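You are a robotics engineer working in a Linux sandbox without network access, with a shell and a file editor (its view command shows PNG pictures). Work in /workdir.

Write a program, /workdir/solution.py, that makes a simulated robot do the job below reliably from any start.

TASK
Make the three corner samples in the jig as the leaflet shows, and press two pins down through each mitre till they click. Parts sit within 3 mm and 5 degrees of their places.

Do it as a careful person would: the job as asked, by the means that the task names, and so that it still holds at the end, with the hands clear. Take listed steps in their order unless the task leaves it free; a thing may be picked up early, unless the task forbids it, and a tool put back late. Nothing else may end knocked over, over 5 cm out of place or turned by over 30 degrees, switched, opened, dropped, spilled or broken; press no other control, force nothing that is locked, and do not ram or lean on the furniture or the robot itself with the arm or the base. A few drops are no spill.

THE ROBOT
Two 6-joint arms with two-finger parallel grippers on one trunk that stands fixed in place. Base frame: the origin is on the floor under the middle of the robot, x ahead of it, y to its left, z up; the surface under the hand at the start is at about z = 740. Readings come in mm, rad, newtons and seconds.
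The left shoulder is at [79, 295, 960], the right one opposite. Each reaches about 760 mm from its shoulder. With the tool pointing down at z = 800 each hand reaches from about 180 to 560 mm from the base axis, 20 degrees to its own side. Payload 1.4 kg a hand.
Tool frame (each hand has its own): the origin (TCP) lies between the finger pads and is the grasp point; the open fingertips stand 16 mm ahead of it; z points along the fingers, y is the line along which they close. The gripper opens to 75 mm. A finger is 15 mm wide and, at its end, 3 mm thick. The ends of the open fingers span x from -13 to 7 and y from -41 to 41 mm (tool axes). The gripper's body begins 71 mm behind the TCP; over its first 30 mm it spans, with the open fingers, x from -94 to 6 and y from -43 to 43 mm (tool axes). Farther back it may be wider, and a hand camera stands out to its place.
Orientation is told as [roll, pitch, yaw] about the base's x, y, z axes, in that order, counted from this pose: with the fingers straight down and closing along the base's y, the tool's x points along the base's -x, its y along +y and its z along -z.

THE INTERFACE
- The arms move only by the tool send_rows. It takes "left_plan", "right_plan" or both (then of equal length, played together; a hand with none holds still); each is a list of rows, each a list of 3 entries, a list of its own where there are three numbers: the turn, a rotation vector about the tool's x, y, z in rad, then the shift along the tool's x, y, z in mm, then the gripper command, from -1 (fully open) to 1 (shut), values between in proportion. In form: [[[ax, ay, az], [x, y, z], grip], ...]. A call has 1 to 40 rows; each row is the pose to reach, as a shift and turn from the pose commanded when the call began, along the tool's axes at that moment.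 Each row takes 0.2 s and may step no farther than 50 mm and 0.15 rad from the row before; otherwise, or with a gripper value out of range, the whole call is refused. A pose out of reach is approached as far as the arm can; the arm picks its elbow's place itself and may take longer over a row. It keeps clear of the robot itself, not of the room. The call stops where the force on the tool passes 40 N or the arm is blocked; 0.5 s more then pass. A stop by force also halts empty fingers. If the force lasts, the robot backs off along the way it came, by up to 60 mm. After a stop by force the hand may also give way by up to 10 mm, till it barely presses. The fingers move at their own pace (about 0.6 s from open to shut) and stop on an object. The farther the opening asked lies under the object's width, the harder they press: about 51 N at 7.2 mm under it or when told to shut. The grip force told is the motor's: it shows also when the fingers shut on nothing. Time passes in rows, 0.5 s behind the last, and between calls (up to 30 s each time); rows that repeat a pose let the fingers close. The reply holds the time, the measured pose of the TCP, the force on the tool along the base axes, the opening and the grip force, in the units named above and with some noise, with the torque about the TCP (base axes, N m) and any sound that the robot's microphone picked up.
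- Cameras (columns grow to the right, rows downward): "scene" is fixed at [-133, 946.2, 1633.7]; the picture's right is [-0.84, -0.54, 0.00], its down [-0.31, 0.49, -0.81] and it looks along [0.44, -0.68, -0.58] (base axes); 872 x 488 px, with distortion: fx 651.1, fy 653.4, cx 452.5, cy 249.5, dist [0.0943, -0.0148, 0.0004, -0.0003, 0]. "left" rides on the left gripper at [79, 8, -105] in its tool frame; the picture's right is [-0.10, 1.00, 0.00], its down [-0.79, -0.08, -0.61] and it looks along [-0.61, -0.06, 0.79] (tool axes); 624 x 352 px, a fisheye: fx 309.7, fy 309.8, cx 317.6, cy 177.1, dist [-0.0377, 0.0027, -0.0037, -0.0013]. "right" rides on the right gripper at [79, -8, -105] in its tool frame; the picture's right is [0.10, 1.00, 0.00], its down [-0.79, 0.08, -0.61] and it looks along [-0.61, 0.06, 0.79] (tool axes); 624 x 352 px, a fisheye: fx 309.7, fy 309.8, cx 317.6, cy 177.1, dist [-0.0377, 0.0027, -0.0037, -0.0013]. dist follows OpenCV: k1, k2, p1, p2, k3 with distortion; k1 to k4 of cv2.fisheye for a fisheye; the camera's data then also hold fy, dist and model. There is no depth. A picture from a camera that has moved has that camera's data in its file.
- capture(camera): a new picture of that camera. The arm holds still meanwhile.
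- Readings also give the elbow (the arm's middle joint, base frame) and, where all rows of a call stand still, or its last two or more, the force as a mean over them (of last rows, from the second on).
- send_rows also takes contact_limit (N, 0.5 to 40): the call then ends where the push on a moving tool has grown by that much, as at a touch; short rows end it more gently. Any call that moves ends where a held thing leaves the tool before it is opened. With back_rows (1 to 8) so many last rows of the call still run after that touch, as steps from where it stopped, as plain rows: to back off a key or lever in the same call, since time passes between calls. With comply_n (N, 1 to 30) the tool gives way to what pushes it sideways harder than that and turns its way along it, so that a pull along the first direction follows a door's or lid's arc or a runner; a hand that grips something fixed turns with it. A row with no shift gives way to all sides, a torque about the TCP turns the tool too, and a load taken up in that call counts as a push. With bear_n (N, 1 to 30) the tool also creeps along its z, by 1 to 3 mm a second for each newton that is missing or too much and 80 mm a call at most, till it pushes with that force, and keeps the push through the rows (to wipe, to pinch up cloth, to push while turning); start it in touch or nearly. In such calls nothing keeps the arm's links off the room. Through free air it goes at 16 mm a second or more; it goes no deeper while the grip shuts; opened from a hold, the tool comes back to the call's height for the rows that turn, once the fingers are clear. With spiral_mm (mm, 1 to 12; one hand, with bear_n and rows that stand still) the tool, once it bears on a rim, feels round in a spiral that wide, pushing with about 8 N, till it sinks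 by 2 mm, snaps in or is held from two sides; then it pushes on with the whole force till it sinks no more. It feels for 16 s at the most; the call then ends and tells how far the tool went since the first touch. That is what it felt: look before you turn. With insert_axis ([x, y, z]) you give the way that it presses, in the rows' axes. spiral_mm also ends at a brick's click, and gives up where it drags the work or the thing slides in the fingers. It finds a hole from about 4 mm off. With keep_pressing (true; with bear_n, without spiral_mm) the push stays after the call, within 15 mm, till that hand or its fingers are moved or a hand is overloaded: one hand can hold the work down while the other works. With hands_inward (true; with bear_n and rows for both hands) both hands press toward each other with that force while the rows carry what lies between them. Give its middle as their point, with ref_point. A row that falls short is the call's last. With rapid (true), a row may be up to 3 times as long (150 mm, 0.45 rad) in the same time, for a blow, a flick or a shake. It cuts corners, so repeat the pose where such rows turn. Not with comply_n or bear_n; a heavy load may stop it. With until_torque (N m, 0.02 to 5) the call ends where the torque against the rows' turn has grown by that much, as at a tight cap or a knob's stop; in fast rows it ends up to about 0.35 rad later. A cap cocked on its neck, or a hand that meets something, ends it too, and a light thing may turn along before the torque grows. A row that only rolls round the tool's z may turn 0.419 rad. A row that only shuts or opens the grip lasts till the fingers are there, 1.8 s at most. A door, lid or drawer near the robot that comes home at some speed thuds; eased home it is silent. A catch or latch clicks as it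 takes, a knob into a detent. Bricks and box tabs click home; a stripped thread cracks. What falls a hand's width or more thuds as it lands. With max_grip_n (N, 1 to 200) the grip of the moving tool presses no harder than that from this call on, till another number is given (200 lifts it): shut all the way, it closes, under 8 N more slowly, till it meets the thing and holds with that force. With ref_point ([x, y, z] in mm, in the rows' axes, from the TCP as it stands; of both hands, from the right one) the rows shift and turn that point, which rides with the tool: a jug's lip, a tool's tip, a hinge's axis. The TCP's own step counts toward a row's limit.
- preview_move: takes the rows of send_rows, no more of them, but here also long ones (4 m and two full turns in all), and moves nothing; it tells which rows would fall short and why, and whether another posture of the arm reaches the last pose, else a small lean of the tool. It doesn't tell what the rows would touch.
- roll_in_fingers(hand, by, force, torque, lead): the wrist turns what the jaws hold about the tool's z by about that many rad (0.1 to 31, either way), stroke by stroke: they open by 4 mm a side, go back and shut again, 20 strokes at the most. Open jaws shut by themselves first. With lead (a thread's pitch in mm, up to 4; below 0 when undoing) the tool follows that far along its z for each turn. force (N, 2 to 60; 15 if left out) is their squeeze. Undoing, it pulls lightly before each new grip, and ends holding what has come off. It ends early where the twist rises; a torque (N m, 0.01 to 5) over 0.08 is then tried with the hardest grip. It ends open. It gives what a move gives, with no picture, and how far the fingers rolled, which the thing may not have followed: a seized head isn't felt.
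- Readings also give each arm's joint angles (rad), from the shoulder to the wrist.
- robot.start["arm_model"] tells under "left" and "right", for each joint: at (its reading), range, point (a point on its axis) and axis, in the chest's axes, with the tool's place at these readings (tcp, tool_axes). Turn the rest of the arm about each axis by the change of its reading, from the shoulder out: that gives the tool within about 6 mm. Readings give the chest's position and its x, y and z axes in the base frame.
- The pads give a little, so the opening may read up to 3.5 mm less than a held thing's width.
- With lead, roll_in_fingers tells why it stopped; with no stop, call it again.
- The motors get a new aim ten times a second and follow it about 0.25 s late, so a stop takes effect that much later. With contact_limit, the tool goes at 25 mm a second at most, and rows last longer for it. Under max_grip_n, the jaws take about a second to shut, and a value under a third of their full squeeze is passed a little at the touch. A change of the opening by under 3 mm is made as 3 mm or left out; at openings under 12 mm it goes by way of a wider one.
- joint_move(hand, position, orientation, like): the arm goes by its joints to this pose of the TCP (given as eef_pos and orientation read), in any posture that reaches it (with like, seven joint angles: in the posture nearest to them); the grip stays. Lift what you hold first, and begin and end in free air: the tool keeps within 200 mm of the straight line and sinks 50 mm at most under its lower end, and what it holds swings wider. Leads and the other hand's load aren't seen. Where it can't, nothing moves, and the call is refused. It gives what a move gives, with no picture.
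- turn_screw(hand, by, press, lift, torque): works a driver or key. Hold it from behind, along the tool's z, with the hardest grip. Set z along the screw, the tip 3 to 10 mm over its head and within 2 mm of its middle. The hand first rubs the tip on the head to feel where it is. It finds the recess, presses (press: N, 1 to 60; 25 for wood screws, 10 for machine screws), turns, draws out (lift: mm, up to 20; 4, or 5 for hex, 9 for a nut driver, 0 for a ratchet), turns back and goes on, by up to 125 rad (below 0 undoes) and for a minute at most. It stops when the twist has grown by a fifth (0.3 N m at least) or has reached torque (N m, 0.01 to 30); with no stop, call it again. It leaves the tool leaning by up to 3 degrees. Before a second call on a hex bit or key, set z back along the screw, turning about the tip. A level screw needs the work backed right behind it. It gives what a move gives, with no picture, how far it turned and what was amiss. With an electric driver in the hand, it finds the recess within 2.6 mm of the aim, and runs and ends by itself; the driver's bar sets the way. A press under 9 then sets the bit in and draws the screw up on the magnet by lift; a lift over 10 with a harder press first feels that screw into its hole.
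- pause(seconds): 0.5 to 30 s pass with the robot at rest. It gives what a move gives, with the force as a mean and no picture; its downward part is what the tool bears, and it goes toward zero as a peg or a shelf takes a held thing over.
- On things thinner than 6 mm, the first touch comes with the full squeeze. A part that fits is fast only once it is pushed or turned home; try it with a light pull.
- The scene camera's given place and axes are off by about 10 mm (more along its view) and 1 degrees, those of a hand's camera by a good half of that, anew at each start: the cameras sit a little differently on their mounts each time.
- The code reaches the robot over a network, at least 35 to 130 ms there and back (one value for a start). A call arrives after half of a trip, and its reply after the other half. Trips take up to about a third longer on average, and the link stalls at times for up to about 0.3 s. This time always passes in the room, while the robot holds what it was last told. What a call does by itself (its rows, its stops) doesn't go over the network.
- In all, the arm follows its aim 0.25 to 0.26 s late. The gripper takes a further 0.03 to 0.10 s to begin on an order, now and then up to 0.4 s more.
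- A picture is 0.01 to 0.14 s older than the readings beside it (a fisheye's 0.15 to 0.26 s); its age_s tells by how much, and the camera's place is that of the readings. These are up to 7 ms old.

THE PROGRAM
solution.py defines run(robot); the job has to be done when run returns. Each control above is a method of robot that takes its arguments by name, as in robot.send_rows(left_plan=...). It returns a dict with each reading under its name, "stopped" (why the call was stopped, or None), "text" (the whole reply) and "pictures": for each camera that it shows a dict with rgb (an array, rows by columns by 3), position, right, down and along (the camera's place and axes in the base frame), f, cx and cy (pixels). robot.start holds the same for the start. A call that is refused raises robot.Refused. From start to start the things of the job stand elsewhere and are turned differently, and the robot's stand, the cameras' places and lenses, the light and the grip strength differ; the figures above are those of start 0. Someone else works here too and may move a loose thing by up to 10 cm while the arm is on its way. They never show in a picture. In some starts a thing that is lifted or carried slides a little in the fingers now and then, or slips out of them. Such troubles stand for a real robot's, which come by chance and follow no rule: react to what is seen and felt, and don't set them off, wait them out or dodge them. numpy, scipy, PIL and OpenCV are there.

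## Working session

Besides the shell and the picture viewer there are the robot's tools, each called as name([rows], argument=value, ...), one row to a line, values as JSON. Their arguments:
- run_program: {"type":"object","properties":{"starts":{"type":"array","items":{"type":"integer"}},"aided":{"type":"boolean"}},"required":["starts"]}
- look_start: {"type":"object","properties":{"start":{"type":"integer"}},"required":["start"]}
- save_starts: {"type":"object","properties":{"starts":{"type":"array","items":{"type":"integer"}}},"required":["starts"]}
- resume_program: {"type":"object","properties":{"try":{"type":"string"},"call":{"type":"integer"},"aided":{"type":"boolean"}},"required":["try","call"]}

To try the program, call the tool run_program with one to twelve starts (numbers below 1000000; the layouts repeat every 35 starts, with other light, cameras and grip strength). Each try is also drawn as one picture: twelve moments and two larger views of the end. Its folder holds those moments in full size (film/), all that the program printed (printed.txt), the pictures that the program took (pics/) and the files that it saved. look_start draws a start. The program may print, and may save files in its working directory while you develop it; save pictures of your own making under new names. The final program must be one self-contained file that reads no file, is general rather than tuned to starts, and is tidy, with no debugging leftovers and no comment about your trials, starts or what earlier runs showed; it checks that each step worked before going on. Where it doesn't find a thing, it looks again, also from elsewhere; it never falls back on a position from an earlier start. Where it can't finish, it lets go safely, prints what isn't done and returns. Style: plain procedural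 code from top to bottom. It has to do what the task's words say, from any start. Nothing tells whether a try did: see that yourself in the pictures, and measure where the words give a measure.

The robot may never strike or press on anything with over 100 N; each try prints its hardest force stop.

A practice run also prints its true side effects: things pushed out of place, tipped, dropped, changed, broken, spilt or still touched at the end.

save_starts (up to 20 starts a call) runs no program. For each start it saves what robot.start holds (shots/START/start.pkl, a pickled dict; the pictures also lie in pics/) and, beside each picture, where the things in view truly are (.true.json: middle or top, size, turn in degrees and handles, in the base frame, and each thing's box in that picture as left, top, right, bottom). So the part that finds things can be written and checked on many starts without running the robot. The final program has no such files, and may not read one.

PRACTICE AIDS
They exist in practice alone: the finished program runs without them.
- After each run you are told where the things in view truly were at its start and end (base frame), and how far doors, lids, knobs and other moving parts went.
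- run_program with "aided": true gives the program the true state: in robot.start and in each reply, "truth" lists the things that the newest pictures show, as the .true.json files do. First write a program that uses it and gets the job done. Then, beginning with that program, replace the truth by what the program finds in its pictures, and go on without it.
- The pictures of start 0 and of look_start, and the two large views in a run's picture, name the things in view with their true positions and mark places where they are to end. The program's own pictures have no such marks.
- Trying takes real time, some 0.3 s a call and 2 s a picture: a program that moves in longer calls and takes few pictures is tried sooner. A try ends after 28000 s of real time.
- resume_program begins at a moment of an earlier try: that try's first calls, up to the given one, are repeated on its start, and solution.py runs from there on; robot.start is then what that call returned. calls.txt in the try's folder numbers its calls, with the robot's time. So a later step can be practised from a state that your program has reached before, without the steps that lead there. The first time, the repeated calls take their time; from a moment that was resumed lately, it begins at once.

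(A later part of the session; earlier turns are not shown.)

run_program(starts=[285,297,312,303,304,310,283,287,288,291], aided=true)

```text
start 285: the program ran to its end; ended at 589 s after 301 calls; force stops 0; side effects: sample upright silver is still touched; picture: runs/041_start285/film.png
truly, at the start (base frame, mm): upright sample leg middle [391.0, 330.0, 799.0], turned -85.0 degrees; lying sample leg middle [287.0, -26.0, 764.0], turned 120.0 degrees; upright sample leg middle [267.0, 296.0, 799.0], turned 176.0 degrees; lying sample leg middle [280.0, 125.0, 764.0], turned 142.0 degrees; upright sample leg middle [330.0, 487.0, 799.0], turned -54.0 degrees; lying sample leg middle [297.0, -124.0, 764.0], turned -6.0 degrees; corner sample job board middle [430.0, 68.0, 757.0], turned -90.0 degrees; pinning jig middle [490.0, 68.0, 798.0], turned -90.0 degrees; keepsake button middle [283.0, 588.0, 750.0], turned -90.0 degrees
truly, at the end (base frame, mm): upright sample leg middle [394.0, 330.0, 799.0], turned -85.0 degrees; lying sample leg middle [289.0, -25.0, 764.0], turned 120.0 degrees; upright sample leg middle [285.0, 296.0, 801.0], turned 178.0 degrees; lying sample leg middle [281.0, 125.0, 764.0], turned 142.0 degrees; upright sample leg middle [332.0, 487.0, 799.0], turned -54.0 degrees; lying sample leg middle [298.0, -123.0, 764.0], turned -6.0 degrees; corner pin middle [360.0, 297.0, 750.0], turned -82.0 degrees; corner pin middle [372.0, 128.0, 761.0], turned -90.0 degrees; corner pin middle [372.0, 88.0, 761.0], turned -90.0 degrees; corner pin middle [372.0, 48.0, 761.0], turned -90.0 degrees; corner pin middle [372.0, 8.0, 761.0], turned -90.0 degrees; corner pin middle [311.0, -162.0, 750.0], turned -79.0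 degrees; corner sample job board middle [432.0, 68.0, 757.0], turned -90.0 degrees; pinning jig middle [492.0, 68.0, 798.0], turned -90.0 degrees; keepsake button middle [283.0, 588.0, 750.0], turned -90.0 degrees; peg holder middle [283.0, 648.0, 744.0], turned -90.0 degrees
[1, 1] t 589 pics 76

start 297: the program ran to its end; ended at 656 s after 352 calls; force stops 0; side effects: none; picture: runs/041_start297/film.png
truly, at the start (base frame, mm): upright sample leg middle [390.0, 322.0, 799.0], turned -43.0 degrees; lying sample leg middle [342.0, -425.0, 764.0], turned -24.0 degrees; upright sample leg middle [462.0, 257.0, 799.0], turned -32.0 degrees; lying sample leg middle [300.0, 8.0, 764.0], turned 96.0 degrees; upright sample leg middle [406.0, 190.0, 799.0], turned 36.0 degrees; lying sample leg middle [329.0, -137.0, 764.0], turned 76.0 degrees; corner sample job board middle [430.0, -32.0, 757.0], turned -90.0 degrees; pinning jig middle [490.0, -32.0, 798.0], turned -90.0 degrees; keepsake button middle [283.0, 488.0, 750.0], turned -90.0 degrees
truly, at the end (base frame, mm): upright sample leg middle [390.0, 322.0, 799.0], turned -43.0 degrees; lying sample leg middle [342.0, -425.0, 764.0], turned -24.0 degrees; upright sample leg middle [462.0, 257.0, 799.0], turned -32.0 degrees; lying sample leg middle [300.0, 8.0, 764.0], turned 96.0 degrees; upright sample leg middle [406.0, 190.0, 799.0], turned 36.0 degrees; lying sample leg middle [329.0, -137.0, 764.0], turned 76.0 degrees; corner pin middle [295.0, 198.0, 750.0], turned 99.0 degrees; corner pin middle [370.0, 28.0, 761.0], turned -90.0 degrees; corner pin middle [317.0, 201.0, 750.0], turned -98.0 degrees; corner pin middle [370.0, -52.0, 761.0], turned -90.0 degrees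; corner pin middle [370.0, -92.0, 761.0], turned -90.0 degrees; corner pin middle [310.0, -263.0, 750.0], turned -88.0 degrees; corner sample job board middle [430.0, -32.0, 757.0], turned -90.0 degrees; pinning jig middle [490.0, -32.0, 798.0], turned -90.0 degrees
[1, 1, 1] t 656 pics 82

start 312: the program ran to its end; ended at 600 s after 357 calls; force stops 1, the hardest at 40 N; side effects: none; picture: runs/041_start312/film.png
truly, at the start (base frame, mm): upright sample leg middle [252.0, 400.0, 799.0], turned 12.0 degrees; lying sample leg middle [338.0, -343.0, 764.0], turned 79.0 degrees; upright sample leg middle [492.0, 439.0, 799.0], turned 144.0 degrees; lying sample leg middle [408.0, -352.0, 764.0], turned 77.0 degrees; upright sample leg middle [472.0, 278.0, 799.0], turned 110.0 degrees; lying sample leg middle [226.0, -343.0, 764.0], turned -94.0 degrees; corner sample job board middle [380.0, 18.0, 757.0], turned -90.0 degrees; pinning jig middle [440.0, 18.0, 798.0], turned -90.0 degrees
truly, at the end (base frame, mm): upright sample leg middle [252.0, 400.0, 799.0], turned 12.0 degrees; lying sample leg middle [338.0, -343.0, 764.0], turned 79.0 degrees; upright sample leg middle [492.0, 439.0, 799.0], turned 144.0 degrees; lying sample leg middle [408.0, -352.0, 764.0], turned 77.0 degrees; upright sample leg middle [472.0, 278.0, 799.0], turned 110.0 degrees; lying sample leg middle [226.0, -343.0, 764.0], turned -94.0 degrees; corner pin middle [320.0, 118.0, 761.0], turned -90.0 degrees; corner pin middle [320.0, 78.0, 761.0], turned -90.0 degrees; corner pin middle [235.0, 249.0, 750.0], turned 89.0 degrees; corner pin middle [320.0, -2.0, 761.0], turned -90.0 degrees; corner pin middle [320.0, -42.0, 761.0], turned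 -90.0 degrees; corner pin middle [320.0, -82.0, 761.0], turned -90.0 degrees; corner sample job board middle [380.0, 18.0, 757.0], turned -90.0 degrees; keepsake button middle [233.0, 538.0, 750.0], turned -90.0 degrees; pinning jig middle [440.0, 18.0, 798.0], turned -90.0 degrees; peg holder middle [233.0, 598.0, 744.0], turned -90.0 degrees
[1] t 600 pics 85

start 303: the program ran to its end; ended at 586 s after 378 calls; force stops 0; side effects: none; picture: runs/041_start303/film.png
truly, at the start (base frame, mm): upright sample leg middle [307.0, 207.0, 799.0], turned -158.0 degrees; lying sample leg middle [506.0, -513.0, 764.0], turned 83.0 degrees; upright sample leg middle [517.0, 245.0, 799.0], turned -72.0 degrees; lying sample leg middle [254.0, -320.0, 764.0], turned -90.0 degrees; upright sample leg middle [194.0, 127.0, 790.0], turned -171.0 degrees; lying sample leg middle [340.0, -523.0, 764.0], turned -179.0 degrees; pinning jig middle [440.0, -132.0, 798.0], turned -90.0 degrees; corner sample job board middle [380.0, -132.0, 757.0], turned -90.0 degrees; keepsake button middle [233.0, 388.0, 750.0], turned -90.0 degrees; leaflet middle [707.0, -181.0, 873.0], turned -101.0 degrees
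truly, at the end (base frame, mm): upright sample leg middle [307.0, 207.0, 799.0], turned -158.0 degrees; lying sample leg middle [506.0, -513.0, 764.0], turned 83.0 degrees; upright sample leg middle [518.0, 245.0, 799.0], turned -72.0 degrees; lying sample leg middle [229.0, -320.0, 758.0], turned -88.0 degrees; upright sample leg middle [194.0, 127.0, 790.0], turned -171.0 degrees; lying sample leg middle [340.0, -523.0, 764.0], turned -179.0 degrees; corner pin middle [238.0, 100.0, 750.0], turned -101.0 degrees; corner pin middle [320.0, -72.0, 761.0], turned -90.0 degrees; corner pin middle [320.0, -112.0, 761.0], turned -90.0 degrees; corner pin middle [320.0, -152.0, 761.0], turned -90.0 degrees; corner pin middle [320.0, -192.0, 761.0], turned -90.0 degrees; corner pin middle [273.0, -356.0, 750.0], turned 83.0 degrees; corner sample job board middle [380.0, -132.0, 757.0], turned -90.0 degrees; keepsake button middle [233.0, 388.0, 750.0], turned -90.0 degrees; pinning jig middle [440.0, -132.0, 798.0], turned -90.0 degrees; peg holder middle [233.0, 448.0, 744.0], turned -90.0 degrees
[1, 1] t 586 pics 87

start 304: the program ran to its end; ended at 871 s after 598 calls; force stops 0; side effects: none; picture: runs/041_start304/film.png
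truly, at the start (base frame, mm): upright sample leg middle [563.0, 279.0, 799.0], turned 113.0 degrees; lying sample leg middle [501.0, -286.0, 764.0], turned -124.0 degrees; upright sample leg middle [446.0, 231.0, 799.0], turned -159.0 degrees; lying sample leg middle [287.0, -192.0, 764.0], turned -158.0 degrees; upright sample leg middle [342.0, 382.0, 799.0], turned -47.0 degrees; lying sample leg middle [269.0, -299.0, 764.0], turned -61.0 degrees; corner sample job board middle [430.0, -32.0, 757.0], turned -90.0 degrees; pinning jig middle [490.0, -32.0, 798.0], turned -90.0 degrees; keepsake button middle [283.0, 488.0, 750.0], turned -90.0 degrees
truly, at the end (base frame, mm): upright sample leg middle [563.0, 279.0, 799.0], turned 113.0 degrees; lying sample leg middle [501.0, -286.0, 764.0], turned -124.0 degrees; upright sample leg middle [446.0, 231.0, 799.0], turned -159.0 degrees; lying sample leg middle [287.0, -192.0, 764.0], turned -158.0 degrees; upright sample leg middle [342.0, 382.0, 799.0], turned -47.0 degrees; lying sample leg middle [270.0, -299.0, 764.0], turned -61.0 degrees; corner pin middle [370.0, 68.0, 761.0], turned -90.0 degrees; corner pin middle [370.0, 28.0, 761.0], turned -90.0 degrees; corner pin middle [317.0, 199.0, 750.0], turned 85.0 degrees; corner pin middle [370.0, -52.0, 761.0], turned -90.0 degrees; corner pin middle [370.0, -91.0, 761.0], turned -112.0 degrees; corner pin middle [283.0, -262.0, 750.0], turned -96.0 degrees; corner sample job board middle [430.0, -32.0, 757.0], turned -90.0 degrees; keepsake button middle [283.0, 488.0, 750.0], turned -90.0 degrees; pinning jig middle [491.0, -32.0, 798.0], turned -90.0 degrees; peg holder middle [283.0, 548.0, 744.0], turned -90.0 degrees
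[1, 1] t 871 pics 120

start 310: the program ran to its end; ended at 635 s after 384 calls; force stops 1, the hardest at 80 N; side effects: none; picture: runs/041_start310/film.png
truly, at the start (base frame, mm): upright sample leg middle [346.0, 56.0, 799.0], turned 43.0 degrees; lying sample leg middle [376.0, -420.0, 764.0], turned -93.0 degrees; upright sample leg middle [462.0, 133.0, 799.0], turned -31.0 degrees; lying sample leg middle [278.0, -318.0, 764.0], turned 6.0 degrees; upright sample leg middle [412.0, 140.0, 799.0], turned 96.0 degrees; lying sample leg middle [303.0, -433.0, 764.0], turned -120.0 degrees; corner sample job board middle [430.0, -132.0, 757.0], turned -90.0 degrees; pinning jig middle [490.0, -132.0, 798.0], turned -90.0 degrees; keepsake button middle [283.0, 388.0, 750.0], turned -90.0 degrees; leaflet middle [717.0, -182.0, 873.0], turned -88.0 degrees
truly, at the end (base frame, mm): upright sample leg middle [346.0, 56.0, 799.0], turned 43.0 degrees; lying sample leg middle [376.0, -420.0, 764.0], turned -93.0 degrees; upright sample leg middle [462.0, 133.0, 799.0], turned -31.0 degrees; lying sample leg middle [278.0, -318.0, 764.0], turned 6.0 degrees; upright sample leg middle [412.0, 140.0, 799.0], turned 96.0 degrees; lying sample leg middle [303.0, -433.0, 764.0], turned -120.0 degrees; corner pin middle [313.0, 98.0, 750.0], turned -86.0 degrees; corner pin middle [370.0, -72.0, 761.0], turned -90.0 degrees; corner pin middle [370.0, -152.0, 761.0], turned -90.0 degrees; corner pin middle [370.0, -192.0, 761.0], turned -90.0 degrees; corner sample job board middle [430.0, -132.0, 757.0], turned -90.0 degrees; pinning jig middle [490.0, -132.0, 798.0], turned -90.0 degrees
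[1, 1, 1] t 635 pics 94

start 283: the program ran to its end; ended at 670 s after 369 calls; force stops 0; side effects: none; picture: runs/041_start283/film.png
truly, at the start (base frame, mm): upright sample leg middle [438.0, 243.0, 799.0], turned 161.0 degrees; lying sample leg middle [399.0, -464.0, 764.0], turned 98.0 degrees; upright sample leg middle [680.0, 213.0, 799.0], turned -102.0 degrees; lying sample leg middle [376.0, -330.0, 764.0], turned -33.0 degrees; upright sample leg middle [562.0, 206.0, 799.0], turned 130.0 degrees; lying sample leg middle [527.0, -373.0, 764.0], turned 148.0 degrees; keepsake button middle [383.0, 388.0, 750.0], turned -90.0 degrees; keepsake plate middle [383.0, 488.0, 750.0], turned -90.0 degrees; peg holder middle [383.0, 448.0, 744.0], turned -90.0 degrees; corner sample job board middle [530.0, -132.0, 757.0], turned -90.0 degrees; pinning jig middle [590.0, -132.0, 798.0], turned -90.0 degrees
truly, at the end (base frame, mm): upright sample leg middle [438.0, 243.0, 799.0], turned 161.0 degrees; lying sample leg middle [399.0, -465.0, 764.0], turned 98.0 degrees; upright sample leg middle [680.0, 213.0, 799.0], turned -102.0 degrees; lying sample leg middle [370.0, -341.0, 758.0], turned 8.0 degrees; upright sample leg middle [562.0, 206.0, 799.0], turned 130.0 degrees; lying sample leg middle [527.0, -373.0, 764.0], turned 148.0 degrees; corner pin middle [541.0, -9.0, 750.0], turned 164.0 degrees; corner pin middle [470.0, -72.0, 761.0], turned -90.0 degrees; corner pin middle [407.0, -367.0, 750.0], turned 82.0 degrees; corner pin middle [470.0, -152.0, 761.0], turned -90.0 degrees; corner pin middle [470.0, -192.0, 761.0], turned -90.0 degrees; corner pin middle [470.0, -232.0, 761.0], turned -90.0 degrees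; corner sample job board middle [530.0, -132.0, 757.0], turned -90.0 degrees; pinning jig middle [590.0, -132.0, 798.0], turned -90.0 degrees; keepsake button middle [383.0, 388.0, 750.0], turned -90.0 degrees; keepsake plate middle [383.0, 488.0, 750.0], turned -90.0 degrees
[0, 1] t 670 pics 85

start 287: the program ran to its end; ended at 1037 s after 661 calls; force stops 0; side effects: none; picture: runs/041_start287/film.png
truly, at the start (base frame, mm): upright sample leg middle [397.0, 283.0, 799.0], turned -172.0 degrees; lying sample leg middle [628.0, -58.0, 764.0], turned 101.0 degrees; upright sample leg middle [615.0, 188.0, 799.0], turned 90.0 degrees; lying sample leg middle [350.0, -57.0, 764.0], turned 138.0 degrees; upright sample leg middle [638.0, 142.0, 799.0], turned 116.0 degrees; lying sample leg middle [345.0, -266.0, 764.0], turned 104.0 degrees; corner sample job board middle [480.0, 18.0, 757.0], turned -90.0 degrees; pinning jig middle [540.0, 18.0, 798.0], turned -90.0 degrees
truly, at the end (base frame, mm): upright sample leg middle [398.0, 284.0, 799.0], turned -173.0 degrees; lying sample leg middle [629.0, -58.0, 764.0], turned 101.0 degrees; upright sample leg middle [615.0, 188.0, 799.0], turned 90.0 degrees; lying sample leg middle [376.0, -144.0, 758.0], turned 126.0 degrees; upright sample leg middle [639.0, 143.0, 799.0], turned 116.0 degrees; lying sample leg middle [346.0, -265.0, 764.0], turned 104.0 degrees; corner pin middle [420.0, 118.0, 761.0], turned -90.0 degrees; corner pin middle [420.0, 78.0, 761.0], turned -90.0 degrees; corner pin middle [420.0, -2.0, 761.0], turned -90.0 degrees; corner pin middle [420.0, -42.0, 761.0], turned -90.0 degrees; corner pin middle [487.0, -103.0, 750.0], turned -37.0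 degrees; corner sample job board middle [481.0, 18.0, 757.0], turned -90.0 degrees; pinning jig middle [541.0, 18.0, 798.0], turned -90.0 degrees; keepsake button middle [333.0, 538.0, 750.0], turned -90.0 degrees; peg holder middle [333.0, 598.0, 744.0], turned -90.0 degrees; keepsake plate middle [333.0, 638.0, 750.0], turned -90.0 degrees
[1, 0] t 1037 pics 132

start 288: the program ran to its end; ended at 502 s after 247 calls; force stops 0; side effects: none; picture: runs/041_start288/film.png
truly, at the start (base frame, mm): upright sample leg middle [359.0, 413.0, 799.0], turned -13.0 degrees; lying sample leg middle [327.0, -280.0, 764.0], turned -106.0 degrees; upright sample leg middle [457.0, 241.0, 799.0], turned 117.0 degrees; lying sample leg middle [447.0, -306.0, 764.0], turned -53.0 degrees; upright sample leg middle [453.0, 307.0, 799.0], turned 81.0 degrees; lying sample leg middle [584.0, -174.0, 758.0], turned 31.0 degrees; corner sample job board middle [480.0, 68.0, 757.0], turned -90.0 degrees; pinning jig middle [540.0, 68.0, 798.0], turned -90.0 degrees
truly, at the end (base frame, mm): upright sample leg middle [359.0, 413.0, 799.0], turned -13.0 degrees; lying sample leg middle [327.0, -280.0, 764.0], turned -106.0 degrees; upright sample leg middle [457.0, 241.0, 799.0], turned 117.0 degrees; lying sample leg middle [447.0, -306.0, 764.0], turned -53.0 degrees; upright sample leg middle [453.0, 307.0, 799.0], turned 81.0 degrees; lying sample leg middle [584.0, -174.0, 758.0], turned 31.0 degrees; corner pin middle [342.0, 301.0, 750.0], turned -96.0 degrees; corner pin middle [420.0, 128.0, 761.0], turned -90.0 degrees; corner pin middle [490.0, 131.0, 750.0], turned -152.0 degrees; corner pin middle [420.0, 48.0, 761.0], turned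 -90.0 degrees; corner pin middle [420.0, 8.0, 761.0], turned -90.0 degrees; corner sample job board middle [480.0, 68.0, 757.0], turned -90.0 degrees; pinning jig middle [540.0, 68.0, 798.0], turned -90.0 degrees
[1, 0, 1] t 502 pics 64

start 291: the program ran to its end; ended at 979 s after 720 calls; force stops 0; side effects: sample lying silver is still touched; picture: runs/041_start291/film.png
truly, at the start (base frame, mm): upright sample leg middle [464.0, 343.0, 799.0], turned 99.0 degrees; lying sample leg middle [695.0, -407.0, 764.0], turned 126.0 degrees; upright sample leg middle [681.0, 368.0, 799.0], turned -108.0 degrees; lying sample leg middle [408.0, -239.0, 764.0], turned -96.0 degrees; upright sample leg middle [398.0, 195.0, 799.0], turned 106.0 degrees; lying sample leg middle [406.0, -97.0, 764.0], turned 78.0 degrees; corner sample job board middle [530.0, -32.0, 757.0], turned -90.0 degrees; pinning jig middle [590.0, -32.0, 798.0], turned -90.0 degrees; keepsake button middle [383.0, 488.0, 750.0], turned -90.0 degrees
truly, at the end (base frame, mm): upright sample leg middle [464.0, 343.0, 799.0], turned 99.0 degrees; lying sample leg middle [695.0, -407.0, 764.0], turned 126.0 degrees; upright sample leg middle [682.0, 368.0, 799.0], turned -108.0 degrees; lying sample leg middle [407.0, -240.0, 764.0], turned -95.0 degrees; upright sample leg middle [398.0, 195.0, 799.0], turned 106.0 degrees; lying sample leg middle [406.0, -97.0, 764.0], turned 79.0 degrees; corner pin middle [470.0, 68.0, 761.0], turned -90.0 degrees; corner pin middle [470.0, 28.0, 761.0], turned -90.0 degrees; corner pin middle [470.0, -12.0, 761.0], turned -90.0 degrees; corner pin middle [470.0, -52.0, 761.0], turned -90.0 degrees; corner pin middle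 [470.0, -92.0, 761.0], turned -90.0 degrees; corner pin middle [410.0, -264.0, 781.0], turned 99.0 degrees; corner sample job board middle [531.0, -32.0, 757.0], turned -90.0 degrees; pinning jig middle [591.0, -32.0, 798.0], turned -90.0 degrees; keepsake button middle [383.0, 488.0, 750.0], turned -90.0 degrees; peg holder middle [383.0, 548.0, 744.0], turned -90.0 degrees
[1] t 980 pics 132
```

```bash
cd /workdir; for s in 285 297 312 303; do echo == $s; grep -v "aimed\|found\|take" runs/041_start$s/log.txt | sed -E 's/ +/ /g; s/\[ /[/g; s/array//g' | cut -c1-190; done
```

```text
== 285
DROP 5 [1.76 -95.38 133.96] right pitch 0.30 t 129
 seek 45 20 0.82 [-2.98 -98.83 1.21] [-0.92 -0.38 0.03] | true [-13. -103. 1.] t87 d [-1.5 -0.6 0.6] along 1.7 est t92
 refit 22 0.87 [-2.6 -98.32 0.62] [-0.91 -0.41 0.05] 23.5 0.05 0.60 | true [-13. -103. 1.] t87 d [-1. -0.4 0.2] along 1.1 est t93
 fallen (([-24.48, -108.1 , 1.82]), ([0.91, 0.41, -0.05])) (0.5, ([4.5 , 0. , 14.62]), ([0.44, 0.2 , -0.88]), ([-0.41, 0.91, 0. ]))
 refit 23 0.86 [-24.38 -107.76 1.84] [0.92 0.4 -0.05] 0.5 1.32 0.00 | true [-13. -103. 1.] t87 d [0.1 0.2 0.2] along 0.1 est t87
 down 26 [0.27 0.24 1.03] [4.5 0. 14.62] [-1.1 -1. 3.8] | true [-13. -103. 1.] t87 d [0.1 0.2 0.2] along 0.1 est t87
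 shut 2.6 [5.3 -0. 15.36] [-0.85 -0.04 0.52]
 swing 27 lie -1.02 first -0.20 last 0.40 | true [-82. -97. 30.] t46 d [-0.7 -0.4 21.6] along 21.6 est t180
 swung 28 [-95.44 -103.66 14.72] lean -1.00 2.6 [-2. 0.5 -0.6] | true [-84. -102. 12.] t73 d [-0.9 -2. -4. ] along 1.4 est t57
 tip 29 [-10.7 -2.25] 2
 tip 30 [-13.75 -6.13] 1
RESULT 2.6 head [5.3 -0. 15.36] tip [-10.34 -0.89 34.84] -> [-10.34 -0.89 34.84] | true [-95. -121. 81.] t72 d [-0.2 -1.5 -3.6] along 1.4 est t56 t 217
UPRIGHT | true [-29. -104. 72.] t72 d [-0.8 -1.8 -4.1] along 1.2 est t56
DROP 0 [-45.63 108.12 92.73] left pitch 0.10 t 250
 seek 45 37 0.32 [24.87 124.64 12.91] [-0.1 -0.98 0.2 ] | true [-47. 109. 12.] t11 d [70.6 3.4 3.4] along -9.7 est t101
 refit 39 0.28 [23.11 125.55 12.9 ] [0.06 -0.99 0.13] 23.0 0.06 0.30 | true [-47. 109. 12.] t11 d [70.9 4.2 2.5] along 0.5 est t97
 seek 70 41 0.59 [17.1 196.34 3.19] [-0.17 -0.96 0.23] | true [-60. -20. 12.] t2 d [75. 204.4 -5.9] along -209.8 est t103
 refit 43 0.59 [17.05 196.31 3.18] [-0.17 -0.96 0.24] 28.0 0.08 0.11 | true [-47. 109. 12.] t11 d [61.9 75.4 -5.8] along -84.0 est t104
 fallen (([12.19, 169.07, 10.03]), ([0.17, 0.96, -0.24])) (0.5, ([0.3, 0. , 14.9]), ([0.32, -0.01, -0.95]), ([0.95, -0.03, 0.32]))
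 refit 44 0.60 [12.7 174.64 10.03] [0.07 0.99 -0.12] -4.0 0.08 0.00 | true [-60. -20. 12.] t2 d [73.5 207. -3.5] along 210.3 est t83
 down 47 [0.59 -0.13 1.2 ] [0.3 0. 14.9] [-2.1 0.7 4.6] | true [-60. -20. 12.] t2 d [73.2 202.6 -3. ] along 205.8 est t83
 shut 0.0 [0.44 -0. 15.84] [0.99 0.03 0.13]
 seek 45 50 0.35 [33.88 196.47 8.16] [-1. -0.03 -0.06] | true [-47. 109. 12.] t11 d [68.4 87.1 -4.6] along -70.7 est t86
 refit 52 0.41 [33.97 197.04 8.61] [-0.99 -0.08 -0.1 ] 23.5 0.05 0.14 | true [-47. 109. 12.] t11 d [68.6 87.1 -4.6] along -74.2 est t84
 seek 70 54 0.56 [14.31 171.76 7.12] [-0.04 1. 0.09] | true [-47. 109. 12.] t11 d [60.8 75.2 -3.8] along 72.1 est t95
 refit 56 0.58 [14.3 170.42 7.22] [-0.04 1. 0.05] 24.0 0.09 0.46 | true [-47. 109. 12.] t11 d [60.8 73.9 -4.2] along 71.2 est t93
 fallen (([13.34, 194.87, 8.41]), ([0.04, -1. , -0.05])) (0.5, ([0.3, -2.5, 14.9]), ([0.32, -0.04, -0.95]), ([0.94, -0.1 , 0.32]))
 refit 57 0.61 [13.35 198.54 8.57] [0.04 -1. -0.07] 1.0 0.12 0.00 | true [-47. 109. 12.] t11 d [60.8 77.1 -4.3] along -74.2 est t86
 down 60 [1.46 0.14 2.77] [0.3 -2.5 14.9] [-2.7 0.5 4.4] | true [-47. 109. 12.] t11 d [60.8 76.6 -4.4] along -73.7 est t86
 shut 0.0 [-0.25 -0. 17.09] [-0.97 0.22 0.1 ]
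 seek 45 63 0.27 [23.07 142.35 12.62] [0.12 -0.99 0.06] | true [-38. 116. 1.] t87 d [62.6 14. 12.4] along -5.6 est t93
 seek 70 65 0.77 [-37.36 106.2 0.59] [-0.27 0.96 0.05] | true [-38. 116. 1.] t87 d [-2.7 2.2 0.2] along 2.9 est t93
 refit 67 0.80 [-37.3 106.21 0.64] [-0.28 0.96 0.05] 23.0 0.03 0.47 | true [-38. 116. 1.] t87 d [-2.7 2.2 0.2] along 2.9 est t93
 fallen (([-43.77, 128.77, 1.73]), ([0.28, -0.96, -0.05])) (0.5, ([0.3 , -2.5 , 13.83]), ([-0., 0., -1.]), ([0.96, 0.28, 0. ]))
 refit 68 0.84 [-43.79 128.26 1.18] [0.29 -0.96 0.03] 0.5 0.93 0.00 | true [-38. 116. 1.] t87 d [-2.2 0.3 0.5] along -0.9 est t92
 down 71 [0.19 0.32 0.86] [0.3 -2.5 13.83] [-0.1 -0.1 4.3] | true [-39. 116. 1.] t87 d [-1.2 0.3 0.5] along -0.6 est t92
 shut 2.6 [0.03 -0. 14.7 ] [-0.99 0.12 -0.03]
 swing 72 lie -1.60 first -0.30 last 0.20 | true [-87. 100. 25.] t73 d [-9.8 -1.1 17.6] along 17.6 est t180
 swung 73 [-75.35 99.48 23.3 ] lean -0.13 2.6 [0.8 -0.8 -0.6] | true [-61. 100. 26.] t99 d [-12.8 0.9 -15. ] along 13.3 est t10
 tip 74 [7.71 4.98] 2
 tip 75 [-7.52 -1.51] 3
RESULT 2.6 head [0.03 -0. 14.7 ] tip [1.79 2.88 39.47] -> [1.79 2.88 39.47] | true [-52. 100. 121.] t94 d [-14.1 2.3 -14. ] along 13.5 est t7 t 580
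UPRIGHT | true [-7. 99. 87.] t92 d [-15.1 1.6 -14.1] along 14.1 est t3
== 297
DROP 5 [-20.72 -97.06 119.07] right pitch 0.20 t 114
 seek 45 20 0.83 [-25.57 -102.34 0.87] [-0.6 -0.8 0.03] | true [-32. -111. 1.] t87 d [-1.1 -1.3 0.2] along 1.7 est t92
 refit 22 0.84 [-25.54 -102.4 0.57] [-0.59 -0.8 0.05] 24.0 0.15 0.31 | true [-32. -111. 1.] t87 d [-1. -1.4 0.2] along 1.7 est t93
 fallen (([-40.09, -122.07, 1.89]), ([0.59, 0.8 , -0.05])) (0.5, ([4.2 , 0. , 14.44]), ([0.18, 0.24, -0.96]), ([-0.8 , 0.59, 0. ]))
 refit 23 0.85 [-39.8 -121.53 1.94] [0.6 0.8 -0.03] 0.0 0.76 0.00 | true [-32. -111. 1.] t87 d [-0.3 -0.5 0.6] along -0.6 est t88
 down 26 [0.59 0.56 1.29] [4.2 0. 14.44] [-2.7 -0.9 4.8] | true [-32. -111. 1.] t87 d [-0.6 -0.9 0.6] along -1.1 est t88
 shut 2.5 [5.34 0. 15.44] [-0.95 -0.06 0.32]
 tip 27 [-13.5 -8.5] 0
 tip 28 [-13.5 -8.5] 0
RESULT 2.5 head [5.34 0. 15.44] tip [-18.3 -1.53 23.44] -> [-18.3 -1.53 23.44] | true [-97. -113. 75.] t81 d [-0.3 -0.9 0. ] along -0.4 est t83 t 185
UPRIGHT | true [-31. -101. 61.] t74 d [0.1 -0.8 -0.3] along 0.0 est t76
DROP 2 [-29.99 25.73 110.25] left pitch 0.40 t 225
 seek 45 35 0.78 [-28.55 28.61 1.21] [0.1 0.99 0.03] | true [-28. 39. 1.] t87 d [0.7 2. 0.6] along 2.1 est t92
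 refit 37 0.85 [-28.29 27.88 1.2 ] [0.08 1. 0.04] 24.5 0.08 0.33 | true [-28. 39. 1.] t87 d [0.7 1.3 0.7] along 1.4 est t92
 fallen (([-26.35, 52.79, 2.14]), ([-0.08, -1. , -0.04])) (0.5, ([0.3 , 0. , 13.83]), ([0., 0., -1.]), ([1. , -0.08, 0. ]))
 refit 38 0.87 [-26.48 51.77 2.13] [-0.07 -1. -0.04] -0.5 0.64 0.00 | true [-28. 39. 1.] t87 d [0.6 0.3 0.7] along -0.4 est t88
 down 42 [-0.36 -0.17 0.75] [0.3 0. 13.83] [-1.1 1.6 2.8] | true [-28. 39. 1.] t87 d [0.7 1.3 0.7] along -1.4 est t88
 shut 2.5 [0.51 0. 14.57] [-1. 0.02 0.04]
 swing 43 lie -1.53 first -0.30 last 0.50 | true [-90. 22. 25.] t68 d [-7.3 -0. 17.5] along 17.5 est t180
 swung 44 [-75.18 19.05 22.49] lean -0.12 2.5 [0.4 -0.3 0.2] | true [-64. 19. 29.] t113 d [-9.6 0.4 -18.9] along 17.6 est t7
 tip 45 [-9.59 -8.45] 1
 tip 46 [-9.36 8.75] 3
RESULT 2.5 head [0.51 0. 14.57] tip [9.66 0.61 37.83] -> [9.66 0.61 37.83] | true [-66. 38. 102.] t108 d [-9.5 5.9 -18. ] along 17.7 est t2 t 314
UPRIGHT | true [-11. 16. 91.] t107 d [-10. 6.4 -17.5] along 17.5 est t2
DROP 0 [16.01 142.93 138.15] left pitch 0.20 t 350
 seek 45 53 0.76 [12.61 141.03 0.48] [-0.96 -0.28 0.06] | true [3. 139. 1.] t87 d [-2.4 -1.5 0.2] along 2.7 est t93
 refit 55 0.77 [11.94 140.93 0.51] [-0.96 -0.28 0.06] 22.0 0.05 0.20 | true [3. 139. 1.] t87 d [-3. -1.5 0.2] along 3.4 est t93
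 fallen (([-9.63, 134.67, 1.84]), ([0.96, 0.28, -0.06])) (0.5, ([4.5, 2.5, 14.9]), ([0.5 , -0.01, -0.86]), ([-0.27, 0.95, -0.17]))
 refit 56 0.80 [-10.49 134.43 1.8 ] [0.96 0.28 -0.05] 2.0 0.51 0.00 | true [3. 139. 1.] t87 d [-1.5 -1.1 0.2] along -1.8 est t87
 down 59 [0.48 -0.29 1.58] [4.5 2.5 14.9] [-1.2 -0.5 4.1] | true [3. 138. 1.] t87 d [-0.1 0.4 0.1] along 0.0 est t87
 shut 0.0 [5.54 0. 16.03] [-0.85 0. 0.52]
 seek 45 62 0.77 [12.9 139.77 0.52] [-0.92 -0.38 0.06] | true [4. 137. 1.] t87 d [-2.7 -1.9 0.2] along 3.2 est t93
 refit 64 0.80 [12.62 139.88 0.5 ] [-0.92 -0.39 0.06] 22.5 0.03 0.18 | true [-60. 60. 12.] t2 d [61.1 75.1 -10.8] along -85.8 est t93
 fallen (([14.46, 140.65, 0.38]), ([-0.92, -0.39, 0.06])) (13, ([-2.3 , 0. , 15.21]), ([0.15, 0.13, -0.98]), ([0.64, -0.77, 0. ]))
 refit 65 0.85 [12.42 140.46 0.57] [-0.92 -0.4 0.05] 3.0 0.04 0.00 | true [4. 137. 1.] t87 d [-3. -1.5 0.2] along 3.4 est t93
 down 69 [0.5 -0.24 0.91] [-2.3 0. 15.21] [-1.6 0.2 4.2] | true [4. 137. 1.] t87 d [-5.3 -2.5 0.4] along 5.9 est t93
 shut 0.5 [-2.75 -0. 16.07] [-0.95 -0.2 -0.24]
 seek 45 72 0.78 [-3.46 144.42 0.86] [-0.78 -0.62 0.01] | true [-12. 138. 1.] t87 d [-1.2 -1.4 0. ] along 1.8 est t91
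 refit 74 0.80 [-3.66 144.48 1.15] [-0.77 -0.64 -0.01] 23.5 0.05 0.37 | true [-12. 138. 1.] t87 d [-1.3 -1.5 0. ] along 1.9 est t90
 fallen (([-22.15, 129.18, 0.95]), ([0.77, 0.64, 0.01])) (0.5, ([-1. , 0. , 14.31]), ([0.08, 0.06, -1. ]), ([0.64, -0.77, 0. ]))
 refit 75 0.86 [-22.28 129.5 1.19] [0.77 0.64 -0.03] 0.5 0.41 0.00 | true [-12. 138. 1.] t87 d [-0.7 -0.5 -0.1] along -0.8 est t88
 down 78 [-0.13 -0.01 0.7 ] [-1. 0. 14.31] [-0.4 -0.4 4.8] | true [-12. 138. 1.] t87 d [-0.7 -0.5 -0.1] along -0.8 est t88
 shut 2.5 [-0.96 0. 15.02] [0.99 -0.09 0.13]
 swing 79 lie 1.44 first 0.70 last 0.20 | true [-36. 99. 30.] t41 d [-2.6 1.3 19.8] along 19.8 est t180
 swung 80 [-28.35 99.7 25.02] lean 0.64 2.5 [0.2 0. 0.4] | true [-38. 99. 18.] t51 d [2.2 -0.5 -3. ] along 1.1 est t37
 tip 81 [-0.48 -0.67] 100
RESULT 2.5 head [-0.96 0. 15.02] tip [18.58 -2.13 30.47] -> [18.28 -1.82 30.64] | true [-46. 111. 81.] t54 d [2.5 -1.4 -3.2] along 0.7 est t39 t 647
UPRIGHT | true [-19. 98. 74.] t34 d [2.6 -0.7 -1.3] along 0.4 est t20
== 312
DROP 2 [2.75 31.99 134.38] left pitch 0.20 t 120
 seek 45 20 0.79 [-6.65 34.41 0.52] [0.84 -0.54 0.06] | true [3. 28. 1.] t87 d [0.9 -0.3 0.2] along 0.9 est t93
 refit 22 0.82 [-6.77 34.52 0.57] [0.84 -0.53 0.08] 2.5 0.05 0.05 | true [3. 28. 1.] t87 d [0.8 -0.1 0.5] along 0.8 est t94
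 fallen (([-5.09, 33.45, 0.72]), ([0.84, -0.53, 0.08])) (0.5, ([4.5, -2.5, 14.9]), ([0.48, -0.13, -0.86]), ([0.53, 0.83, 0.17]))
 refit 23 0.82 [-7.39 34.73 0.62] [0.84 -0.53 0.07] 2.0 0.13 0.00 | true [3. 28. 1.] t87 d [0.1 0. 0.4] along 0.1 est t94
 down 26 [1.27 -0.93 1.96] [4.5 -2.5 14.9] [-2.1 0.2 3.9] | true [3. 28. 1.] t87 d [1.4 -0.8 0.5] along 1.6 est t94
 shut 0.0 [6.82 -0. 15.85] [-0.91 0.01 0.42]
 seek 45 29 0.81 [-4.21 36.06 0.76] [0.6 -0.8 0.04] | true [3. 26. 1.] t87 d [0.3 0.1 0.2] along 0.1 est t92
 refit 31 0.85 [-4.21 36.06 0.82] [0.6 -0.8 0.03] 2.0 0.15 0.10 | true [3. 26. 1.] t87 d [0.3 0.1 0.2] along 0.1 est t92
 fallen (([11.75, 14.92, 1.7 ]), ([-0.6 , 0.8 , -0.03])) (13, ([4.5, 0. , 15.4]), ([0.43, -0.57, -0.7 ]), ([0.8, 0.6, 0. ]))
 refit 32 0.83 [10.39 16.56 1.41] [-0.61 0.8 -0.02] -3.0 0.10 0.00 | true [3. 26. 1.] t87 d [-0.2 0.5 0.2] along 0.5 est t89
 down 43 [-1.63 -4.67 1.64] [4.5 0. 15.4] [-2. 0.8 2.6] | true [3. 26. 1.] t87 d [1.9 -2.3 0.3] along -3.0 est t89
 shut 0.3 [7.58 0. 14.51] [0.68 -0. -0.73]
 seek 45 46 0.79 [-21.39 39.9 0.51] [0.6 -0.8 0.06] | true [-15. 31. 1.] t87 d [1.1 -1.1 0.2] along 1.5 est t93
 refit 48 0.83 [-21.32 40. 0.47] [0.59 -0.8 0.07] 23.5 0.17 0.28 | true [-15. 31. 1.] t87 d [1.1 -1. 0.4] along 1.5 est t94
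 fallen (([-7.06, 20.77, 2.19]), ([-0.59, 0.8 , -0.07])) (0.5, ([4.5, -2.5, 14.9]), ([0.4 , -0.3 , -0.86]), ([0.79, 0.59, 0.17]))
 refit 49 0.85 [-7.52 20.78 3.14] [-0.59 0.8 -0.08] 1.0 0.63 0.00 | true [-15. 31. 1.] t87 d [0.1 -0.2 1.1] along -0.3 est t85
 down 53 [0.97 -0.98 1.92] [4.5 -2.5 14.9] [-0.7 1.3 6.4] | true [-15. 31. 1.] t87 d [-0.2 0.2 1.1] along 0.2 est t85
 STOP left stopped in row 1 (left hand): the force on the tool passed its limit at 40 N (the readings are from after the stop); the commanded pose is now the measured one stops so far: 1, th
 shut 4.0 [6.61 -0. 15.87] [0.91 0.03 -0.41]
 seek 45 56 0.80 [-14.19 39.03 1.79] [-0.84 0.54 -0.05] | true [-25. 45. 1.] t87 d [0.3 0.7 0.2] along 0.2 est t87
 refit 58 0.82 [-14.05 38.8 2.67] [-0.85 0.53 -0.06] 0.5 0.25 0.06 | true [-25. 45. 1.] t87 d [0.4 0.4 0.9] along -0.2 est t87
 fallen (([-14.05, 38.8 , 2.67]), ([-0.85, 0.53, -0.06])) (0.5, ([4.5, -2.5, 14.9]), ([0.49, -0.13, -0.86]), ([0.52, 0.84, 0.17]))
 refit 59 0.85 [-14.19 38.67 2.68] [-0.84 0.54 -0.06] 0.5 0.59 0.00 | true [-25. 45. 1.] t87 d [0.3 0.4 0.9] along -0.1 est t87
 down 62 [1.01 -1.16 1.97] [4.5 -2.5 14.9] [-1. 1.3 4.5] | true [-25. 45. 1.] t87 d [0.3 0.4 0.9] along -0.1 est t87
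 shut 0.0 [6.77 -0. 15.96] [0.9 0.01 -0.43]
 seek 45 65 0.79 [-16.73 39.85 1.83] [-0.98 0.2 -0.05] | true [-29. 42. 1.] t87 d [0.1 0.4 0.2] along 0.0 est t87
 refit 67 0.81 [-16.23 39.59 2.19] [-0.98 0.2 -0.04] 1.0 0.23 0.14 | true [-29. 42. 1.] t87 d [0.5 0.1 0.7] along -0.5 est t88
 fallen (([-41.21, 44.64, 1.17]), ([0.98, -0.2 , 0.04])) (0.5, ([4.2 , 0. , 14.44]), ([0.3 , -0.01, -0.96]), ([0.05, 1. , 0. ]))
 refit 68 0.81 [-39.76 44.31 1.21] [0.98 -0.2 0.06] 1.5 0.08 0.00 | true [-29. 42. 1.] t87 d [1.5 -0.2 1. ] along 1.5 est t94
 down 72 [0.45 -0.42 1.18] [4.2 0. 14.44] [-1.6 1. 5. ] | true [-29. 42. 1.] t87 d [2.5 -0.4 1. ] along 2.5 est t94
 shut 0.0 [4.99 0. 15.43] [-0.96 -0.17 0.23]
 seek 45 75 0.79 [-16.03 41.9 2.31] [-0.99 0.1 -0.04] | true [-29. 43. 1.] t87 d [0.5 0.1 0.7] along -0.6 est t87
 refit 77 0.82 [-15.76 41.67 2.74] [-0.99 0.11 -0.06] 0.5 0.27 0.04 | true [-29. 43. 1.] t87 d [0.8 0. 1. ] along -0.9 est t86
 fallen (([-15.76, 41.67, 2.74]), ([-0.99, 0.11, -0.06])) (0.5, ([4.5 , 0. , 14.62]), ([0.48, -0.05, -0.88]), ([0.11, 0.99, 0. ]))
 refit 78 0.82 [-14.28 41.68 3. ] [-0.99 0.1 -0.07] 2.5 0.36 0.00 | true [-29. 43. 1.] t87 d [2.3 -0.1 1.1] along -2.4 est t86
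 down 81 [0.44 -0.65 1.16] [4.5 0. 14.62] [-1.1 0.8 4.3] | true [-29. 43. 1.] t87 d [0.3 0.1 1. ] along -0.4 est t86
 shut 2.5 [5.51 0. 15.39] [0.91 -0.02 -0.42]
 swing 82 lie 2.00 first 0.70 last 0.20 | true [-31. 20. 25.] t78 d [6.8 -0.5 17.5] along 17.5 est t180
 swung 83 [-46.84 20.45 22.77] lean 0.01 2.5 [-0.1 0.5 0.1] | true [-59. 21. 25.] t102 d [12.1 -0.8 -14.7] along 14.7 est t1
 tip 84 [0.3 -0.5] 42
RESULT 2.5 head [5.51 0. 15.39] tip [10.65 -0.43 39.85] -> [10.82 -0.17 39.84] | true [-66. 37. 93.] t102 d [10.3 -5. -14.9] along 14.7 est t1 t 590
UPRIGHT | true [-31. 26. 88.] t101 d [11.2 -5.2 -15.1] along 15.1 est t0
 STOP left None left hand out of reach, approached as far as the arm can: row 15 (row 15: the arm would meet the robot's body; short by 4.0 mm and 0.0 rad) | stops so far: 1, the hardest at 
== 303
DROP 5 [7.44 -94.96 136.11] right pitch 0.00 t 116
 seek 45 20 0.76 [6.87 -71.44 2. ] [-0.4 -0.92 -0.06] | true [2. -83. 1.] t87 d [-0.1 0.1 0.2] along -0.1 est t87
 refit 22 0.84 [7.12 -71.54 2. ] [-0.4 -0.92 -0.06] 1.0 0.15 0.12 | true [2. -83. 1.] t87 d [0.2 0. 0.2] along -0.1 est t87
 fallen (([6.92, -72. , 1.97]), ([-0.4 , -0.92, -0.06])) (0.5, ([-1. , 2.5, 14.9]), ([0.18, 0.08, -0.98]), ([0.98, -0.11, 0.17]))
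 refit 23 0.84 [6.99 -71.92 1.98] [-0.4 -0.91 -0.06] 1.0 0.55 0.00 | true [2. -83. 1.] t87 d [-0. -0.3 0.2] along 0.3 est t86
 down 34 [-0.85 -0.19 1.87] [-1. 2.5 14.9] [-2. -0.9 5.3] | true [2. -83. 1.] t87 d [-0.2 -0.8 0.2] along 0.8 est t86
 shut 2.6 [-0.89 0. 16.9 ] [-0.96 -0.26 -0.08]
 STOP right stopped in row 5 (right hand): the held thing left the tool; the commanded pose is now the measured one stopped in row 5 (right hand): the held thing left the tool; the commanded
 seek 45 37 0.79 [-1.04 -68.96 2.75] [-0.02 -1. -0.06] | true [-1. -82. 1.] t87 d [-0.3 0.6 1. ] along -0.6 est t86
 refit 39 0.84 [-1.11 -69.55 2.66] [-0.02 -1. -0.06] 1.0 0.36 0.04 | true [-1. -82. 1.] t87 d [-0.4 -0. 0.9] along -0.0 est t87
 fallen (([-1.12, -70.05, 2.63]), ([-0.02, -1. , -0.06])) (0.5, ([0.3 , 0. , 14.62]), ([0.17, -0. , -0.99]), ([-0.99, 0.02, -0.17]))
 refit 40 0.88 [-2.12 -69.18 2.59] [0.06 -1. -0.06] 1.5 0.44 0.00 | true [-1. -82. 1.] t87 d [-0.3 0.4 0.9] along -0.4 est t87
 down 43 [1.22 0.71 1.39] [0.3 0. 14.62] [-2.6 0.4 4.9] | true [-1. -82. 1.] t87 d [-0.3 -0.6 0.8] along 0.6 est t87
 shut 2.6 [1.01 0. 15.8 ] [1. -0.01 0.01]
 STOP right stopped in row 11 (right hand): the held thing left the tool; the commanded pose is now the measured one stopped in row 11 (right hand): the held thing left the tool; the command
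 swing 44 lie 1.56 first 0.70 last 0.10 | true [-13. -110. 1.] t87 d [-13.1 14.3 41.3] along 41.3 est t180
 swung 45 [-48.5 -100.55 23.93] lean -0.12 0.0 [-2.1 -0.5 0.5] | true [-13. -110. 1.] t87 d [-34. 9.3 10.5] along -14.6 est t7
 seek 45 48 0.79 [-0.6 -115.03 1.82] [-0.93 0.36 -0.05] | true [-13. -110. 1.] t87 d [0.8 -0.5 0.2] along -0.9 est t87
 refit 50 0.86 [-0.5 -115.08 1.83] [-0.93 0.37 -0.05] 0.5 0.52 0.08 | true [-13. -110. 1.] t87 d [0.9 -0.5 0.2] along -1.0 est t87
 fallen (([-0.5 , -115.08, 1.83]), ([-0.93, 0.37, -0.05])) (0.5, ([4.5, -2.5, 14.9]), ([0.58, -0.08, -0.81]), ([0.36, 0.92, 0.17]))
 refit 51 0.85 [-0.84 -115.33 2.13] [-0.92 0.39 -0.07] 0.5 0.68 0.00 | true [-13. -110. 1.] t87 d [0.7 -0.4 0.2] along -0.8 est t86
 down 55 [1.28 0.28 1.85] [4.5 -2.5 14.9] [-1.4 -0.8 3.3] | true [-13. -110. 1.] t87 d [0.7 -0.4 0.2] along -0.8 est t86
 shut 0.0 [6.34 -0. 15.67] [0.86 -0.01 -0.51]
 seek 45 58 0.82 [-18.43 -135.96 0.6 ] [-0.98 0.2 0.02] | true [-30. -134. 1.] t87 d [-0.7 0.5 -0.1] along 0.8 est t91
 refit 60 0.90 [-17.91 -135.79 0.53] [-0.99 0.17 0.03] 24.0 0.18 0.30 | true [-30. -134. 1.] t87 d [-0.2 0.3 -0.1] along 0.3 est t92
 fallen (([-42.05, -131.63, 1.19]), ([0.99, -0.17, -0.03])) (0.5, ([4.2 , 0. , 14.44]), ([0.29, -0.05, -0.96]), ([0.17, 0.99, 0. ]))
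 refit 61 0.91 [-41.6 -131.57 1.2 ] [0.98 -0.17 -0.03] 0.5 0.62 0.00 | true [-30. -134. 1.] t87 d [0.7 0.2 -0.1] along 0.7 est t88
 down 65 [0.52 -0.21 0.81] [4.2 0. 14.44] [-1.5 -0.8 5.8] | true [-30. -134. 1.] t87 d [0.7 0.2 -0.1] along 0.7 est t88
 shut 2.6 [4.95 0. 15.06] [-0.95 -0.08 0.31]
 swing 66 lie -1.25 first -0.20 last 0.10 | true [-87. -100. 29.] t59 d [-3.2 -0.1 19. ] along 19.0 est t180
 swung 67 [-74.32 -99.44 23.08] lean -0.08 2.6 [1.6 0.4 -0.1] | true [-62. -99. 21.] t73 d [-11.3 -1.4 -10.3] along 9.4 est t7
 tip 68 [-13.75 4.8 ] 1
 tip 69 [-13.75 -4.07] 1
RESULT 2.6 head [4.95 0. 15.06] tip [5.46 -1.98 39.98] -> [5.46 -1.98 39.98] | true [-46. -97. 120.] t68 d [-11.4 0.1 -9.2] along 9.5 est t5 t 460
UPRIGHT | true [-9. -100. 83.] t69 d [-11. 0.5 -9.7] along 9.7 est t3
 STOP right None right hand out of reach, approached as far as the arm can: row 11 (row 11: the arm would meet the robot's body; short by 18.0 mm and 0.017 rad) [-115.07 -224.82 27.05]
DROP 0 [2.66 135.39 134.34] left pitch 0.20 t 495
 seek 45 76 0.80 [-2.75 140.14 0.68] [-0.89 0.45 0.04] | true [-13. 145. 1.] t87 d [-0.9 0.7 0.2] along 1.2 est t93
 refit 78 0.86 [-1.9 139.28 0.86] [-0.87 0.49 0.01] 24.0 0.08 0.38 | true [-13. 145. 1.] t87 d [0.2 0.4 0. ] along 0.0 est t91
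 fallen (([-23.28, 151.23, 1.2 ]), ([0.87, -0.49, -0.01])) (0.5, ([4.5, 0. , 14.9]), ([0.42, -0.05, -0.91]), ([0.48, 0.86, 0.17]))
 refit 79 0.87 [-23.73 150.98 1.56] [0.88 -0.47 -0.01] 0.5 0.88 0.00 | true [-13. 145. 1.] t87 d [0.3 0.1 0.4] along 0.2 est t89
 down 83 [0.49 -1.17 2.1 ] [4.5 0. 14.9] [-0.5 0.2 3.7] | true [-13. 145. 1.] t87 d [0.3 0.1 0.4] along 0.2 est t89
 shut 2.6 [6.27 0. 16.55] [-0.91 -0.02 0.41]
 swing 84 lie -1.15 first -0.20 last 0.30 | true [-84. 99. 29.] t55 d [-1.2 0.8 21.8] along 21.8 est t180
 swung 85 [-77.28 99.66 23.07] lean -0.21 2.6 [0.8 -1.3 0.1] | true [-75. 99. 12.] t12 d [0.3 0.4 -1.2] along 1.2 est t12
 tip 86 [-1.58 -0.21] 63
RESULT 2.6 head [6.27 0. 16.55] tip [8.36 -0.55 41.45] -> [7.35 -0.55 41.46] | true [-54. 112. 82.] t7 d [0.6 -0.4 -0.9] along 1.0 est t9 t 577
UPRIGHT | true [-19. 101. 73.] t1 d [-0.1 -0.6 -0.8] along 0.8 est t3
 STOP left None left hand out of reach, approached as far as the arm can: row 14 (row 14: the arm would meet the robot's body; short by 7.0 mm and 0.0 rad) [-128.99 229.26 38.65]
```

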